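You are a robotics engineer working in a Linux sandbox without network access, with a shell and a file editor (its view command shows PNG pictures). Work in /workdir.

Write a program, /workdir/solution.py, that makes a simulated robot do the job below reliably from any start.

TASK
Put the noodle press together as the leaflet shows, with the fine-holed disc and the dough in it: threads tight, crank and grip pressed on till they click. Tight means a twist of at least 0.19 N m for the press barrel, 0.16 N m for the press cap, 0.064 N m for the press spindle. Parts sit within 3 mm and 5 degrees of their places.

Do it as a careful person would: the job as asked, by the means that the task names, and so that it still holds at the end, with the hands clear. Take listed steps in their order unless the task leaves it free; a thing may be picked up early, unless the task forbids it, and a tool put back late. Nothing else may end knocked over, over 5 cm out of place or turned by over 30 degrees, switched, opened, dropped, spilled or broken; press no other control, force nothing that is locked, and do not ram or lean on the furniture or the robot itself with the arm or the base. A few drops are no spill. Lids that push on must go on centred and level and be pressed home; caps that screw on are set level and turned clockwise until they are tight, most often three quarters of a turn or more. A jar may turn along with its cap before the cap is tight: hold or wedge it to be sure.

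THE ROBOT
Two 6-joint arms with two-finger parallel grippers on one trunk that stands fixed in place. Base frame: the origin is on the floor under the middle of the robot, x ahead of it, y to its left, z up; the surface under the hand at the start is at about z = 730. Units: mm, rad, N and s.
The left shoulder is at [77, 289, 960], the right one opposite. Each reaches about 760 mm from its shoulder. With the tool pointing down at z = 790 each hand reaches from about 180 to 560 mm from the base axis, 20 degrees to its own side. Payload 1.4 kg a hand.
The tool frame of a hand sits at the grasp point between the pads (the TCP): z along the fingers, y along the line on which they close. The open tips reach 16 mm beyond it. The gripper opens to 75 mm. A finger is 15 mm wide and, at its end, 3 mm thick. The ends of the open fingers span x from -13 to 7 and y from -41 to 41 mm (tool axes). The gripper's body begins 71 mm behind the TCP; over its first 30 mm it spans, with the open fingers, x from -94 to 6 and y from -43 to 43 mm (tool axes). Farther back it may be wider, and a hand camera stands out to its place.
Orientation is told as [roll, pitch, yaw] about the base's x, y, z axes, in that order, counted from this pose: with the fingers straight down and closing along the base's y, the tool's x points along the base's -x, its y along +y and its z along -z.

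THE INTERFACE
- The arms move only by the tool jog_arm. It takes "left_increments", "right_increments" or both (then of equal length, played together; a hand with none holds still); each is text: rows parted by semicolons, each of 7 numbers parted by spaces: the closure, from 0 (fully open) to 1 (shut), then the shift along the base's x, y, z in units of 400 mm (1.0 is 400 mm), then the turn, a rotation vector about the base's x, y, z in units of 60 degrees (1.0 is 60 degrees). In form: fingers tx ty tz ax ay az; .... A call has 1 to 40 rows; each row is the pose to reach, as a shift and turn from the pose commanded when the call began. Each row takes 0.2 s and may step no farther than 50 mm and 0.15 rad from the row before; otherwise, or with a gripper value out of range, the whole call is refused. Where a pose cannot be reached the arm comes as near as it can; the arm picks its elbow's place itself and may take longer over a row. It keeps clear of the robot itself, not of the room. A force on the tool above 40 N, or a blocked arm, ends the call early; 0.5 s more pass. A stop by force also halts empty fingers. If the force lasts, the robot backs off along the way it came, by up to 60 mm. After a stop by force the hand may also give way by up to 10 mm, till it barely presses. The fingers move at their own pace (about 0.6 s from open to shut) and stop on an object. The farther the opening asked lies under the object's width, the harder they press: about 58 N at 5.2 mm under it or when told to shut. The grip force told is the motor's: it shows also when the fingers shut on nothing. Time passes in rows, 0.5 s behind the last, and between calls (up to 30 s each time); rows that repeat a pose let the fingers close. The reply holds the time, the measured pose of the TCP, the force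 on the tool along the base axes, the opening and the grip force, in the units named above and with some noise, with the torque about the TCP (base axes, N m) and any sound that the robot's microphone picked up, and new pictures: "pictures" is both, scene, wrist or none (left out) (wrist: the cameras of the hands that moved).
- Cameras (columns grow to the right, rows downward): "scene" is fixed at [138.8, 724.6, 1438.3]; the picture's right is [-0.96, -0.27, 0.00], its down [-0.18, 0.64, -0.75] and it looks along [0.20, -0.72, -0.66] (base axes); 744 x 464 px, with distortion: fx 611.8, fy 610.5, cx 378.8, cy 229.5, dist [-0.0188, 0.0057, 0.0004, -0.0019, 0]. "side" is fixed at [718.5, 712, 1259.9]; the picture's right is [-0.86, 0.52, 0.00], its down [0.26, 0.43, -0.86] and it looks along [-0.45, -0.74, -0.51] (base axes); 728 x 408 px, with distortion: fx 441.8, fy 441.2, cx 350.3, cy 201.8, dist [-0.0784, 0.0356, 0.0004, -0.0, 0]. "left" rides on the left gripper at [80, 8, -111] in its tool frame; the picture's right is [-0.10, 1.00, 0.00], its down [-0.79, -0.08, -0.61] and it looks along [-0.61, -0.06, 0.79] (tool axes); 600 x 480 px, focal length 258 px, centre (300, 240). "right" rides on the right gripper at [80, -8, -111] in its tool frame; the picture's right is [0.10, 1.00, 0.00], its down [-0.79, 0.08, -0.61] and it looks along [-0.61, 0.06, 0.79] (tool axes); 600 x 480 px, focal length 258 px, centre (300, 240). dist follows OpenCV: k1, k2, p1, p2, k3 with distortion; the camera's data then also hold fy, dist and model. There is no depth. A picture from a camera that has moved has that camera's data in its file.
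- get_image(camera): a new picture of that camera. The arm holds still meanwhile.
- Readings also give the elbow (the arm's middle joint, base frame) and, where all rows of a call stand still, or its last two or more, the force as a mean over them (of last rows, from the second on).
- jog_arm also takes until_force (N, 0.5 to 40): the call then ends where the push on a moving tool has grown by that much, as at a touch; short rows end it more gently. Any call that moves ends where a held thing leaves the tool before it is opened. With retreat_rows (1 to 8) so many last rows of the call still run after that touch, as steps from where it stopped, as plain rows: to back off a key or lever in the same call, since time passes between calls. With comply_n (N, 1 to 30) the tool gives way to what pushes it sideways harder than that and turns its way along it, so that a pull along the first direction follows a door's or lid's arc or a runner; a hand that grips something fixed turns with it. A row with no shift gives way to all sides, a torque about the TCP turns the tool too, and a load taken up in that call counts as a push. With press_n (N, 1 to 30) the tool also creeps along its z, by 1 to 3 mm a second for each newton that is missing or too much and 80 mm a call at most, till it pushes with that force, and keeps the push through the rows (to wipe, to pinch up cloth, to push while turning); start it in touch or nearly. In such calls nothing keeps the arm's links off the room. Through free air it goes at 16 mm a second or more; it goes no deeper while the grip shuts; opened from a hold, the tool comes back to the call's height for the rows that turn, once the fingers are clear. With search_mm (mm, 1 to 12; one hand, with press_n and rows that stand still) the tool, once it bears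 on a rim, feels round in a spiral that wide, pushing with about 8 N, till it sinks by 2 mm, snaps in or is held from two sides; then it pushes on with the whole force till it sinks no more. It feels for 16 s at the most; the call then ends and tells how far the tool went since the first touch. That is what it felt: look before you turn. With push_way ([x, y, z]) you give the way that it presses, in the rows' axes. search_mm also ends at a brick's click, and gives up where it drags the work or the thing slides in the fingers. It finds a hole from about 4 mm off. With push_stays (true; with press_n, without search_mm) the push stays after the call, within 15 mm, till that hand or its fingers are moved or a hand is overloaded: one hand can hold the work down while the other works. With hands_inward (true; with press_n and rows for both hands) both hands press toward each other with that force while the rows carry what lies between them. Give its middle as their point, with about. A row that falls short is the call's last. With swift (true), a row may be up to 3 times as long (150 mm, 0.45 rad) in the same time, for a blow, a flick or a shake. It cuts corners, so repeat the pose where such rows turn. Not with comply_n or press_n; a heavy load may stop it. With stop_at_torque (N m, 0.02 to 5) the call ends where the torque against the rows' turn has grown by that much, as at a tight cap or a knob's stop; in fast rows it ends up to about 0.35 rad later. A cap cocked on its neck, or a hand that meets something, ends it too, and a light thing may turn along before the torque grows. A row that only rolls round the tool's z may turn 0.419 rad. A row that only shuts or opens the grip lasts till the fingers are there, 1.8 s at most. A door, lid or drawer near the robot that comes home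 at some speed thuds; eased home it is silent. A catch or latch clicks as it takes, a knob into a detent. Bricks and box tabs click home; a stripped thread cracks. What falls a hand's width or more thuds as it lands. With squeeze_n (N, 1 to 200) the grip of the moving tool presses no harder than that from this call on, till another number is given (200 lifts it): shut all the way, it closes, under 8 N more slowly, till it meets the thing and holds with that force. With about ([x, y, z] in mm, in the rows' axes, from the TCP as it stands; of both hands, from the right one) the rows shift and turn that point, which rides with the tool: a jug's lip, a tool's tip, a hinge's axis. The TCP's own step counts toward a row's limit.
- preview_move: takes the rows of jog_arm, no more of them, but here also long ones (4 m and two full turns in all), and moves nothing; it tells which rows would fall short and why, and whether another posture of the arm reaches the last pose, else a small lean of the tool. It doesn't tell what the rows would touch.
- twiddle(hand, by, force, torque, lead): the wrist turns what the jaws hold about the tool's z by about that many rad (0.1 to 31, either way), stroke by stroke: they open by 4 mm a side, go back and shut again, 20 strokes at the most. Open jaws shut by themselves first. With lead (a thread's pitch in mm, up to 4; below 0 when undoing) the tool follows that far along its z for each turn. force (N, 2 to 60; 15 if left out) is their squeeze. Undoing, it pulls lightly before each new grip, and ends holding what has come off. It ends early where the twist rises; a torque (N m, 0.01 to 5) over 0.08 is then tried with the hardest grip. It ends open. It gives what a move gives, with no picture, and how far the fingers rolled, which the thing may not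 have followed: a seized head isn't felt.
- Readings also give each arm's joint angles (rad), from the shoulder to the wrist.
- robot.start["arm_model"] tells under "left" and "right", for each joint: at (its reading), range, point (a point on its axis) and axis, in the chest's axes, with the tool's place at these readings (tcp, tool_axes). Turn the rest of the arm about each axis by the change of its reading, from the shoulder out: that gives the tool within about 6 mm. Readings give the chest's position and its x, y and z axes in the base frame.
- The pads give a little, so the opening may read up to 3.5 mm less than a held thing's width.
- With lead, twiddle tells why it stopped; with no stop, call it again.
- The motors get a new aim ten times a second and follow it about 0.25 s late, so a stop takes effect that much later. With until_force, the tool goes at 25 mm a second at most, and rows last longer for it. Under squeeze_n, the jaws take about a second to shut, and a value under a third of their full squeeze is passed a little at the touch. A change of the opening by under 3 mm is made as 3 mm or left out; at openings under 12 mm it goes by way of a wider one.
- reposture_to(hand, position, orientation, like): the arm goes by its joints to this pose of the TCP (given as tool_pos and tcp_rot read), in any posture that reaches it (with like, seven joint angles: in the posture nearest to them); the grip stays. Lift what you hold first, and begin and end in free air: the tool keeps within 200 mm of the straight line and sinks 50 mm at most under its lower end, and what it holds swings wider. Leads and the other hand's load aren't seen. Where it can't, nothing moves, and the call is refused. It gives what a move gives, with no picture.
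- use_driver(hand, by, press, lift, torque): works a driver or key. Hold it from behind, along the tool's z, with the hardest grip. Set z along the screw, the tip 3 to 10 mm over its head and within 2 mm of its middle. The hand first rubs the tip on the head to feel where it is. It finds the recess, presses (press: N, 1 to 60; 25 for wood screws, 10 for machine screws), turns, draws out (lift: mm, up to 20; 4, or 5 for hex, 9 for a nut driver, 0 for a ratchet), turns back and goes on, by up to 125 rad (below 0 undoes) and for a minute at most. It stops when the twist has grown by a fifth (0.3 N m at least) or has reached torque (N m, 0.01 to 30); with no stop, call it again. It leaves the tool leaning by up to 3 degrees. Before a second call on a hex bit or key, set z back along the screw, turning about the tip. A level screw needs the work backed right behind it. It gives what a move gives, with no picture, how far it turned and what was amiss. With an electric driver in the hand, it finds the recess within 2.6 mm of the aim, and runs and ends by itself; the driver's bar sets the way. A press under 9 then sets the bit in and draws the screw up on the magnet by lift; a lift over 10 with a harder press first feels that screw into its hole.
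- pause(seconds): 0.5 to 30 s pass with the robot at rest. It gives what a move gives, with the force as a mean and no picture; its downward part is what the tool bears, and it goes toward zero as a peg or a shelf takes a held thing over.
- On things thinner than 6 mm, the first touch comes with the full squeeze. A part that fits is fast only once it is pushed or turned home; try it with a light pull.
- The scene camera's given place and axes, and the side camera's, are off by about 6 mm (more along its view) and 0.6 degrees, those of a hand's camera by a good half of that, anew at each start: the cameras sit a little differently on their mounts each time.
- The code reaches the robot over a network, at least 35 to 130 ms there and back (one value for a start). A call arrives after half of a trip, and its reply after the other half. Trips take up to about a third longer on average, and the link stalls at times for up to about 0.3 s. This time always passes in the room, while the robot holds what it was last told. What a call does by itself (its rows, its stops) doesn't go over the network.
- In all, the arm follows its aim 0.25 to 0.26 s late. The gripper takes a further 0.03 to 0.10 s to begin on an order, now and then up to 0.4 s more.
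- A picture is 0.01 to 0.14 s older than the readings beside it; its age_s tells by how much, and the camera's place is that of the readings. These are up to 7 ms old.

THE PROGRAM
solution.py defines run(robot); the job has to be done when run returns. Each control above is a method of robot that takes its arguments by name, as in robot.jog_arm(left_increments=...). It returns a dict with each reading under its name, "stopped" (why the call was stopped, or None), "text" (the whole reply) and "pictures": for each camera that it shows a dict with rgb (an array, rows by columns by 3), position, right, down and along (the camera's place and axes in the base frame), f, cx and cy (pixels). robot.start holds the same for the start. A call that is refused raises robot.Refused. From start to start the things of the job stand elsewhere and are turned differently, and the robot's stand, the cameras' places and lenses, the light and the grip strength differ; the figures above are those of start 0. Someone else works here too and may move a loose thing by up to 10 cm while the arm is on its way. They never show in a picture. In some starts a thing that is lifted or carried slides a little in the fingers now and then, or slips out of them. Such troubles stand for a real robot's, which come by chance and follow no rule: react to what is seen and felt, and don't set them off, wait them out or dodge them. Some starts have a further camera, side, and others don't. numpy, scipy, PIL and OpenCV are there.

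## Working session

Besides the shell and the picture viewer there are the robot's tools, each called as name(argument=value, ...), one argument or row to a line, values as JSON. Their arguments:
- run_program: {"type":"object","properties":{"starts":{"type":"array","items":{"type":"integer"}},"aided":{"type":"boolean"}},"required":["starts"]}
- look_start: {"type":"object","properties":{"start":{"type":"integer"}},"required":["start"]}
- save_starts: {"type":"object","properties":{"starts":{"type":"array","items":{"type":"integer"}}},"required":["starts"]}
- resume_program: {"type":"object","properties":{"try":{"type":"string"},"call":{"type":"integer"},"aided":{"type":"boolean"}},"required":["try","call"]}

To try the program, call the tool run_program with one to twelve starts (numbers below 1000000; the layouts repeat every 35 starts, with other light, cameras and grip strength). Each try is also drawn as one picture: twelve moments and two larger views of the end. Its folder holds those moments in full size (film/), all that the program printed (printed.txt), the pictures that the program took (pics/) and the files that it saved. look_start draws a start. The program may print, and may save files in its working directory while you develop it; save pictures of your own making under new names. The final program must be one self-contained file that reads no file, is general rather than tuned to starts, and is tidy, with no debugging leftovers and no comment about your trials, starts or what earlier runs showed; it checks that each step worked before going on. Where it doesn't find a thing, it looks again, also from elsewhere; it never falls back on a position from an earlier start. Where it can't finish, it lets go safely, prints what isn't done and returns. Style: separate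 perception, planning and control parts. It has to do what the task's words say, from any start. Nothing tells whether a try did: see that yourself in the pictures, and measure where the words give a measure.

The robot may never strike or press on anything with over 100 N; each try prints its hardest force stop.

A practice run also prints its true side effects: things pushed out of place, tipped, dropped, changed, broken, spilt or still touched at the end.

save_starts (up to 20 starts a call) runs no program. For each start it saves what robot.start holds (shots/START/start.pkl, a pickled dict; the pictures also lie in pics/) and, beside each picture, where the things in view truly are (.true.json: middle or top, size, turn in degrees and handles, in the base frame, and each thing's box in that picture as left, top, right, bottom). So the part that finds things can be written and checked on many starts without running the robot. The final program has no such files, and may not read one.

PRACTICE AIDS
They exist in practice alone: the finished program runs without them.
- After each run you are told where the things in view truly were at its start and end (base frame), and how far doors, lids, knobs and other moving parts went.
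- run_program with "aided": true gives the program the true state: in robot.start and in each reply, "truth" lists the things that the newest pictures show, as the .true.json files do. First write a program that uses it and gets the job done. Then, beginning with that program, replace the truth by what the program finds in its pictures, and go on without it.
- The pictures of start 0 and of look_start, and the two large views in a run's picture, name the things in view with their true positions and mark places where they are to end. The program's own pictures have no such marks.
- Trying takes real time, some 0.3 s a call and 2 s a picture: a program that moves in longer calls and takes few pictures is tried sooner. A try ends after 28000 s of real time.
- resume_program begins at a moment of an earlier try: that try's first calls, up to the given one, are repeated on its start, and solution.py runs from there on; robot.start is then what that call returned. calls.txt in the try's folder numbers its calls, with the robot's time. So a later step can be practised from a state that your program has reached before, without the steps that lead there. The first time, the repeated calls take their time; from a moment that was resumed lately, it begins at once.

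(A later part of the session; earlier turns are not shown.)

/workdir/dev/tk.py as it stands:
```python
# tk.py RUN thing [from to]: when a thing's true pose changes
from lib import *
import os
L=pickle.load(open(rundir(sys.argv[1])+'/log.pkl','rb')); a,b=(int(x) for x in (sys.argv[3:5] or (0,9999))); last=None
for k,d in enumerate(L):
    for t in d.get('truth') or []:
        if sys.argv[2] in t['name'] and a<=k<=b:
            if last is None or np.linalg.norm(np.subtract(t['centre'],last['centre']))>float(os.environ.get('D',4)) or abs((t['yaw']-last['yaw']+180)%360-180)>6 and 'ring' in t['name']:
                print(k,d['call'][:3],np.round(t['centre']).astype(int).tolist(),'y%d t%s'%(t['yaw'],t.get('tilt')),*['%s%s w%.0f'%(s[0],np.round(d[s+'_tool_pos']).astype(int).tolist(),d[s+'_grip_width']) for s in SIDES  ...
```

```bash
cd /workdir; grep "PRINT\|stock\|plan crank\|MARK crank\|site" runs/045_start702/log.txt | sed "s/'spare disc [0-9]': ([^)]*),\?//g" | cut -c1-260; echo; python3 dev/tk.py 045_start709 crank | tail; grep "stock\|plan crank" runs/045_start709/log.txt | sed "s/'spare disc [0-9]': ([^)]*),\?//g" | cut -c1-260 | tail -8; echo;  python3 dev/tk.py 045_start723 crank | tail -5; grep "stock\|plan crank" runs/045_start723/log.txt | sed "s/'spare disc [0-9]': ([^)]*),\?//g" | cut -c1-260 | tail -8
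```

```text
43 stock missing [] {  'disc': ([383, 139, 748], 1.63), 'cap': ([342, -103, 757], 1.67), 'barrel': ([457, -327, 764], 1.58), 'piston': ([615, -30, 754], 1.56), 'spindle': ([568, -405, 800], 1.52), 'grip': ([473, -498, 752], 1.51), 'dough': ([688, 139, 765], 1.
43 site [ 334. -194.] 86 ['cap']
298 PRINT Trouble with the piston: the piston is not where it was.
343 stock missing ['crank'] {  'spindle': ([566, -406, 801], 1.52), 'grip': ([472, -498, 752], 1.51), 'piston': ([615, 45, 754], 1.53)}
385 stock missing ['crank'] {  'spindle': ([567, -406, 799], 1.52), 'grip': ([473, -498, 752], 1.51), 'piston': ([615, 43, 754], 1.53)}
427 stock missing ['crank'] {  'spindle': ([567, -405, 799], 1.52), 'grip': ([472, -498, 752], 1.51), 'piston': ([615, 44, 754], 1.53)}
427 PRINT Trouble with the piston: the crank is nowhere to be seen.
471 stock missing ['crank'] {  'spindle': ([568, -406, 799], 1.52), 'grip': ([472, -498, 751], 1.51), 'piston': ([613, 45, 755], 1.53)}
512 stock missing [] {  'spindle': ([567, -405, 800], 1.52), 'grip': ([473, -498, 752], 1.51), 'piston': ([614, 43, 755], 1.53), 'crank': ([445, -412, 757], 0.78)}
758 MARK crank t 1403 wall 2338
758 plan crank []
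758 plan crank []
758 PRINT Trouble with the crank: no hand can bring the crank to its place.
803 stock missing [] {  'grip': ([473, -498, 752], 1.51), 'crank': ([464, -417, 767], 0.8)}
803 plan crank []
803 plan crank []
803 PRINT Trouble with the crank: no hand can bring the crank to its place.
847 stock missing ['crank'] {  'grip': ([472, -498, 753], 1.42)}
852 PRINT Trouble with the crank: the jaws closed to 8 mm on the ring.
902 stock missing ['crank'] {  'grip': ([473, -498, 751], 1.42)}
907 PRINT Trouble with the crank: the jaws closed to 8 mm on the ring.

833 jog [423, -414, 750] y-85 t90 l[247, 401, 987] w75 r[380, -440, 914] w75
833 jog [549, -146, 753] y-63 t88 l[247, 401, 987] w75 r[380, -440, 914] w75
834 get [423, -414, 750] y-85 t90
834 get [549, -146, 753] y-63 t88
835 jog [423, -414, 750] y-85 t90 l[247, 401, 988] w75 r[252, -420, 928] w75
835 jog [549, -146, 753] y-63 t88 l[247, 401, 988] w75 r[252, -420, 928] w75
836 get [423, -414, 750] y-85 t90
836 get [549, -146, 753] y-63 t88
837 jog [423, -414, 750] y-85 t90 l[247, 401, 988] w75 r[245, -408, 987] w75
837 jog [549, -146, 753] y-63 t88 l[247, 401, 988] w75 r[245, -408, 987] w75
748 plan crank []
748 plan crank []
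793 stock missing [] {  'grip': ([540, -143, 754], 1.57), 'crank': ([413, -413, 751], 0.97)}
793 plan crank []
793 plan crank []
837 stock missing [] {  'grip': ([538, -144, 754], 1.57), 'crank': ([413, -413, 752], 0.97)}
837 plan crank []
837 plan crank []

709 jog [301, -220, 753] y-21 t88 l[238, 400, 984] w75 r[245, -422, 926] w75
710 get [495, -289, 750] y-103 t90
710 get [301, -220, 753] y-21 t88
711 jog [495, -289, 750] y-103 t90 l[238, 400, 985] w75 r[244, -403, 986] w75
711 jog [301, -220, 753] y-21 t88 l[238, 400, 985] w75 r[244, -403, 986] w75
623 plan crank []
623 plan crank []
667 stock missing [] {  'grip': ([297, -220, 752], 1.65), 'crank': ([400, -371, 751], 0.99)}
667 plan crank []
667 plan crank []
711 stock missing [] {  'grip': ([295, -221, 752], 1.65), 'crank': ([401, -368, 751], 1.05)}
711 plan crank []
711 plan crank []
```

```bash
cd /workdir; wc -l src/*; ls dev
```

```text
    16 src/00_head.py
   201 src/10_geometry.py
   210 src/15_shapes.py
   344 src/20_sight.py
   152 src/25_fit.py
   210 src/30_find.py
    48 src/32_tell.py
   134 src/34_follow.py
   215 src/40_room.py
   302 src/42_grasps.py
    55 src/44_views.py
   232 src/46_steps.py
   161 src/50_hand.py
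   192 src/60_mover.py
    91 src/62_scout.py
   346 src/64_fitter.py
   120 src/70_job.py
  3029 total
an1.py
an2.py
an3.py
an4.pkl
an4.py
an5.py
an6.pkl
an6.py
an7.py
br.py
build.py
cat.sh
collect1.py
collect2.py
cov.py
d1.py
d10.py
d11.py
d12.py
d2.py
d3.py
d4.py
d5.py
d6.py
d7.py
d8.py
d9.py
debug.py
drop.py
dry.py
e.py
e1.py
e2.py
e9.py
ed.py
exp.py
fing.py
found
fr.py
go.sh
h.py
hc.py
im.py
j6.py
jr.py
jumps.py
kin.py
kp.py
lay.py
lg.sh
lib.py
m1.py
m2.py
m3.py
m4.py
mem.py
mkstate.py
mont.py
mv.py
nm.py
p1.py
probe.py
q.py
r1.py
r2.py
r3.py
r4.py
r5.py
r6.py
r7.py
rd.py
s006.pkl
sl.py
sl2.py
sm.sh
sol_033.py
sp.py
sp2.py
sp3.py
st.py
st2.py
t.py
t1.py
t10.py
t11.py
t2.py
t3.py
t4.py
t5.py
t6.py
t7.py
t8.py
t9.py
th.py
tk.py
v
vs.py
w.py
x1.py
x10.py
x2.py
x3.py
x4.py
x5.py
x6.py
x7.py
x8.py
x9.py
x_disc.py
x_late.py
xd.py
xl.py
```

```bash
cd /workdir; cat src/60_mover.py
```

```text
# =============================================================================
# Control: moving through the room, taking parts up and setting them down
# =============================================================================

class Trouble(Exception):
    """Something did not go as planned."""


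class NoWay(Trouble):
    """No hand can take a part where it should go."""


class Moved(Trouble):
    """A thing was found a little way off its place, so that the hand needs a new plan."""


@dataclass
class Cargo(Thing):
    """A part in a hand (its pose is in the tool's frame), the grasp by which it was taken, and how it lay."""

    name: str
    grasp: np.ndarray
    origin: Thing


class Mover:
    """Moves the hands through the room, and parts with them."""

    def __init__(self, robot, calibration, room, planner):
        self.room, self.planner = room, planner
        self.hands = {side: Hand(robot, side, calibration) for side in SIDES}

    def check(self, hand):
        """Raises Trouble if the hand's last move did not come to its end."""
        stopped = hand.reply["stopped"] or ("out of reach" if hand.fell_short else "")
        if hand.cargo and ("left the tool" in stopped or hand.opening < hand.hold.width - PARTS[hand.cargo.name].give - 6):
            stopped = "the %s slipped out" % hand.cargo.name
            self.room.put(hand.cargo.name, hand.cargo.origin)
            hand.cargo = None
        if stopped:
            raise Trouble("the %s hand was stopped (%s)" % (hand.side, stopped))

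    def move(self, hand, tool, speed, **options):
        """Takes the hand straight to a pose nearby."""
        path = hand.line(tool, speed)
        if hand.chain.room(path).min() < 0:
            raise Trouble("the %s hand cannot go straight on" % hand.side)
        hand.follow(path, **options)
        self.check(hand)

    def way_to(self, hand, tool, opening=None):
        """Joint angles on a free way to a pose, or None; an empty hand is to take the opening meanwhile."""
        self.room.postures = {side: each.posture for side, each in self.hands.items()}
        if opening is not None:
            self.room.postures[hand.side].opening = max(opening, hand.opening)
        return self.room.route(hand.side, hand.chain.ik(tool))

    def travel(self, hand, tool, opening=None, path=None):
        """Takes the hand to a pose on a free way."""
        path = self.way_to(hand, tool, opening) if path is None else path
        if path is None:
            raise Trouble("there is no free way for the %s hand" % hand.side)
        hand.follow(path, None if opening is None else 1 - opening / FULL_OPENING)
        self.check(hand)

    def draw_off(self, hand, tool, speed=8):
        """Takes the hand straight toward a pose, as far as the arm can go."""
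        path = hand.line(tool, speed)
        path = path[np.cumprod(hand.chain.room(path) > 0.04) > 0]
        if len(path) and hand.follow(path)["stopped"]:
            self.check(hand)

    def give_way(self, side):
        """Parks a hand if there is a free way, and tells whether it is parked."""
        hand = self.hands[side]
        tool = hand.chain.fk(self.planner.parked[side].q)
        if gap(hand.pose, tool)[0] < 20:
            return True
        path = self.way_to(hand, tool)
        if path is not None:
            self.travel(hand, tool, path=path)
        return path is not None

    def park(self, *sides):
        """Parks hands, in an order in which they get past each other."""
        for side in [side for side in sides if not self.give_way(side)]:
            if not self.give_way(side):
                raise Trouble("there is no free way back for the %s hand" % side)

    def approach(self, hand, name, part, hold, grasp):
        """Brings the open hand round a part, after a last look at it."""
        thing = self.room.things[name]
        expected, middle = thing.pose, thing.middle
        self.travel(hand, withdrawn(expected @ grasp, self.planner.STAND_OFF), hold.jaws)
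        belief = refit(thing, [hand.shot()])
        if belief.match < (0.4 if thing.shape.solids[0].steel else 0.5):
            raise Trouble("the %s is not where it was" % name)
        thing.pose = belief.pose
        tool = (unspun(thing.pose, expected) if part.round else thing.pose) @ grasp
        if np.linalg.norm(thing.middle - middle) > 16 or hand.chain.room(hand.line(tool, 6)).min() < 0.02:
            raise Moved("the %s has moved" % name)
        if np.linalg.norm(thing.middle - middle) > 5:
            self.move(hand, withdrawn(tool, self.planner.STAND_OFF), 8)
        self.move(hand, withdrawn(tool, 22), 15)
        hand.hold = hold
        self.move(hand, shifted(tool, -hold.dig * Z), 6, touch=hold.dig > 0)

    def grip(self, hand, name, part, hold, grasp):
        self.approach(hand, name, part, hold, grasp)
        if part.give:
            hand.set_jaws(hold.width + 4, rows=3)
        hand.set_jaws(0, part.squeeze, 6)
        if not -4.4 - part.give < hand.opening - hold.width < 2:
            raise Trouble("the jaws closed to %.0f mm on the %s" % (hand.opening, name))

    def pick(self, name, transfer):
        hand, part = self.hands[transfer.side], PARTS[name]
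        self.grip(hand, name, part, transfer.hold, transfer.grasp)
        held, shape = inverse(hand.pose) @ self.room.things[name].pose, SHAPES[name]
        held[1, 3] -= (held @ transfer.grasp)[1, 3]
        if part.give:
            shape = shape.squashed(held[1, :3], (hand.opening + 0.5) / transfer.hold.width)
        hand.cargo = Cargo(shape, held, name, transfer.grasp, self.room.take(name))
        self.move(hand, shifted(hand.pose, part.rise * Z), 8)
        self.look_in_hand(hand)
        return hand

    @staticmethod
    def look_in_hand(hand):
        """Finds how the cargo sits in the fingers."""
        hand.cargo.pose = inverse(hand.pose) @ refit_held(hand.pose, hand.cargo, hand.shot()).pose

    def let_go(self, hand, opening=None):
        """Opens the hand and draws it away."""
        hand.set_jaws(opening or hand.hold.jaws)
        hand.hold = hand.cargo = None
        self.draw_off(hand, withdrawn(hand.pose, self.planner.STAND_OFF))

    def set_down(self, hand, thing, release):
        """Sets the hand's cargo down to lie as thing; release is the tool's pose there if nothing has slid."""
        cargo = hand.cargo
        self.travel(hand, shifted(release @ inverse(cargo.pose @ cargo.grasp), PARTS[cargo.name].rise * Z))
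        self.look_in_hand(hand)
        self.move(hand, shifted(release @ inverse(cargo.pose @ cargo.grasp), -3 * Z), 5, touch=True)
        self.room.put(cargo.name, thing)
        self.let_go(hand)

    def fetch(self, name, ends):
        """Takes a part up so that it can go to one of the end stands, if need be after setting it down anew."""
        for _ in range(6):
            transfers = self.planner.transfers(name, ends) or self.planner.transfers(name, ends, tuple(self.room.things))
            if not transfers:
                raise NoWay("no hand can bring the %s to its place" % name)
            self.park(other_side(transfers[0].side))
            try:
                hand = self.pick(name, transfers[0])
            except Moved:
                continue
            if len(transfers) == 1:
                return hand, transfers[0]
            self.set_down(hand, Thing(SHAPES[name], transfers[0].goal), transfers[0].release)
        raise Trouble("the %s does not come to lie well" % name)

    def shift(self, name, ends):
        """Moves a part to one of the end stands."""
        hand, transfer = self.fetch(name, ends)
        self.set_down(hand, Thing(hand.cargo.origin.shape, transfer.goal), transfer.release)

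    def put_back(self, hand):
        """Lifts the cargo clear of everything and lays it where it was taken from."""
        cargo, things = hand.cargo, self.room.things
        points = place(hand.pose @ cargo.pose, cargo.shape.corners)
        lifts = [lift for lift in (15, 40, 65) if all(self.room.from_thing(thing, points + lift * Z, 0.0) > 8 for thing in things.values())]
        self.draw_off(hand, shifted(hand.pose, min(lifts, default=65) * Z))
        self.set_down(hand, cargo.origin, cargo.origin.pose @ cargo.grasp)

    def free_hands(self):
        """Lets go of what the hands grip, puts back what they carry, and parks them."""
        for hand in sorted(self.hands.values(), key=lambda hand: hand.cargo is not None):
            hand.relax()
            try:
                if hand.cargo:
                    self.put_back(hand)
                else:
                    if hand.hold:
                        self.let_go(hand)
                    self.give_way(hand.side)
            except Trouble as trouble:
                print("While freeing the hands: %s." % trouble)
            if hand.hold:
                self.let_go(hand)
        self.park(*SIDES)
```

```bash
cd /workdir; cat src/70_job.py src/62_scout.py
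```

```text
# =============================================================================
# The job
# =============================================================================

class Job:
    """Goes through the leaflet's steps, and looks round anew whenever one of them goes wrong."""

    ATTEMPTS = 8

    def __init__(self, robot):
        calibration = Calibration(robot.start)
        self.room = Room(calibration)
        self.grasps = GraspPlanner(self.room)
        self.sites = SitePlanner(self.room, self.grasps)
        self.mover = Mover(robot, calibration, self.room, self.grasps)
        self.scout = Scout(self.mover, calibration)
        self.fitter = Fitter(self.mover, self.scout, self.sites)
        self.steps, self.site = list(STEPS), None

    def run(self):
        try:
            self.find_things(self.steps, shots=self.scout.first_survey())
            self.carry_on()
            print("The noodle press is put together.")
        except Exception as trouble:
            print("Giving up: %s. Not done: %s." % (trouble, ", ".join(step.name for step in self.steps) or "nothing"))
            self.tidy_up()

    def carry_on(self):
        while self.steps:
            self.insist(self.steps[0])
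            self.steps.pop(0)
        self.mover.park(*SIDES)

    def tidy_up(self):
        try:
            self.mover.free_hands()
        except Exception as trouble:
            print("While letting go:", trouble)

    def find_things(self, steps, maybe=None, shots=None):
        """Finds the press and the parts for these steps; the one named maybe need not be found."""
        names = ["ring"] + [step.name for step in steps]
        for _ in range(3):
            missing = [name for name in self.scout.take_stock(shots or self.scout.survey(), names) if name != maybe]
            if not missing:
                return
            shots = None
        raise Trouble("the %s is nowhere to be seen" % " and the ".join(missing))

    def insist(self, step):
        for attempt in range(self.ATTEMPTS):
            try:
                if attempt:
                    self.recover(step)
                return self.do(step)
            except Exception as trouble:
                print("Trouble with the %s: %s." % (step.name, trouble))
        raise Trouble("the %s could not be put on" % step.name)

    def recover(self, step):
        """Frees the hands and looks round. If the step's part lies nowhere else, it is taken to be on the press."""
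        fitter, things, name = self.fitter, self.room.things, step.name
        self.mover.free_hands()
        self.site = None
        if name in fitter.places and fitter.bears(step):
            return self.find_things(self.steps[1:])
        self.find_things(self.steps, name)
        if name in things and self.lies_free(name):
            fitter.note(name, None)
        else:
            things.pop(name, None)
            guess = at_height(places_for(step, fitter.places)[0], step.entry if step.thread else step.seat)
            fitter.note(name, fitter.places.get(name, guess))

    def lies_free(self, name):
        """Whether a part that was found lies neither on the press nor, if it is the disc, against it."""
        thing, ring = self.room.things[name], self.fitter.ring
        leans = name == "disc" and thing.pose[2, 2] < 0.98 and self.room.from_thing(ring, thing.middle[None], 0.0) < 25
        return np.linalg.norm((thing.middle - ring.pose[:3, 3])[:2]) > 20 and not leans

    def do(self, step):
        if step.name not in self.fitter.places:
            self.prepare(step)
            self.fitter.set_on(step)
        elif step.thread or step.clicks:
            self.clear_round_press()
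        self.fitter.secure(step)

    def prepare(self, step):
        """Makes room for the work and, as long as it is bare, brings the ring to where the step can be done."""
        ring = self.fitter.ring
        if "barrel" in self.fitter.places:
            return self.clear_round_press()
        self.site = self.clear_site() if self.site is None else self.site
        where = self.sites.spot_for_disc(self.site) if step.name == "disc" else self.site
        distance, angle = gap(where, ring.pose)
        if distance > 14 or angle > 0.14:
            self.mover.shift("ring", [self.grasps.stand("ring", where)])

    def clear_site(self):
        """Clears the best site that can be cleared, and returns it."""
        for site, in_the_way in self.sites.sites(STEPS[1:])[:5]:
            with suppress(NoWay):
                for name in self.sites.clearing_order(in_the_way):
                    self.mover.shift(name, self.sites.stands_aside(name, site))
                return site
        raise Trouble("there is no room for the work")

    def clear_round_press(self):
        """Moves the loose parts out of the press's work space, as far as that can be done."""
        site = self.fitter.ring.pose
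        for name in self.sites.intruders(site):
            if name in LOOSE:
                with suppress(NoWay):
                    self.mover.shift(name, self.sites.stands_aside(name, site))


def run(robot):
    Job(robot).run()
# =============================================================================
# Control: looking round
# =============================================================================

class Scout:
    """Takes the hand cameras to where they show things, and keeps the room's list of things true."""

    def __init__(self, mover, calibration):
        self.mover, self.calibration, self.room = mover, calibration, mover.room

    def first_survey(self):
        """Takes pictures all over the workplace and calibrates the arms by them."""
        def glide(hand, q):
            hand.follow(self.room.steps(hand.side, [hand.joints, q], 36))
            self.mover.check(hand)

        calibration, hands, parked = self.calibration, self.mover.hands, self.mover.planner.parked
        glide(hands["left"], parked["left"].q)
        for side in SIDES[::-1]:
            for tool in survey_poses(hands[side].chain, side):
                glide(hands[side], hands[side].chain.ik(tool))
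                calibration.add(hands[side].shot())
            glide(hands[side], parked[side].q)
            calibration.measure_fingers(side)
        calibration.guess_board()
        agreeing = calibration.solve((60, 40, 25, 15, 8, 5, 3, 2, 2))
        if min(agreeing.values()) < 100:
            raise Trouble("the board is not to be seen")
        calibration.shift_ranges()
        shots, calibration.shots = calibration.shots, []
        return shots

    def survey(self):
        """Takes pictures all over the workplace, each time from somewhat other places."""
        shots, room = [], self.room
        for side in SIDES:
            hand = self.mover.hands[side]
            for tool in survey_poses(hand.chain, side):
                tools = nudged(tool, room.random.normal(0, [20, 20, 15, 0.06, 0.06, 0.12], (20, 6)))
                q = hand.chain.ik(tools)
                good = (room.clearance(side, Posture(q), others=self.mover.hands[other_side(side)].posture) > 2 * room.WIDE) & (strain(q) < 9)
                if good.any():
                    self.mover.travel(hand, tools[good.argmax()], FULL_OPENING)
                    shots.append(hand.shot())
            self.mover.park(side)
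        return shots

    def take_stock(self, shots, names):
        """Finds the named parts in shots and enters them in the room. Returns the names not found."""
        things = self.room.things
        bare = "barrel" in names
        names = [name for name in names if name not in things or not still_there(things[name], shots)]
        if not names:
            return []
        spares = ["spare disc %d" % k for k in range(3) if "disc" in names]
        wanted = ["press" if name == "ring" and not bare else name for name in names] + ["disc"] * len(spares[1:])
        for name in things.keys() & set(spares + names) - {"ring"}:
            self.room.take(name) if name in names else things.pop(name)
        known = [things[name] for name in things if name not in names]
        sightings = find_parts(self.calibration.board_pose, shots, wanted, known)
        discs = [sighting for sighting in sightings if sighting.name == "disc"]
        holes = [max(len(hole_spots(disc.pose, shot)) for shot in nearest_shots(disc, shots, 2)) for disc in discs]
        found = dict(zip(spares, discs))
        if max(holes, default=0) >= 18:
            found["disc"] = found.pop(spares[np.argmax(holes)])
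        for sighting in sightings:
            if sighting.name == "barrel" and knurl_lead(sighting.pose, nearest_shots(sighting, shots, 4)) < 0:
                sighting.pose = end_for_end(sighting)
            if sighting.name == "dough" and sighting.pose[2, 2] < 0:
                sighting.pose = end_for_end(sighting)
            if sighting.name in ("ring", "press"):
                found["ring"] = Thing(things.get("ring", sighting).shape, sighting.pose)
            elif sighting.name != "disc":
                found[sighting.name] = sighting
        for name, thing in found.items():
            self.room.put(name, thing)
        return [name for name in names if name not in found]

    def look_at(self, point, size, sides, dip, across=None, tried=0):
        """A near picture of what lies within size of a point, by one of these hands; the other one stays where it is.

        So many of the best viewpoints as have been tried come last.
        """
        hands = self.mover.hands
        views = viewpoints(self.room, point, size, {side: hands[other_side(side)].posture for side in sides}, dip, across)
        for _, side, tool in views[tried:] + views[:tried]:
            path = self.mover.way_to(hands[side], tool, FULL_OPENING)
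            if path is not None:
                self.mover.travel(hands[side], tool, FULL_OPENING, path)
                return hands[side].shot()
        raise Trouble("no hand can look at %s" % np.rint(point))
```

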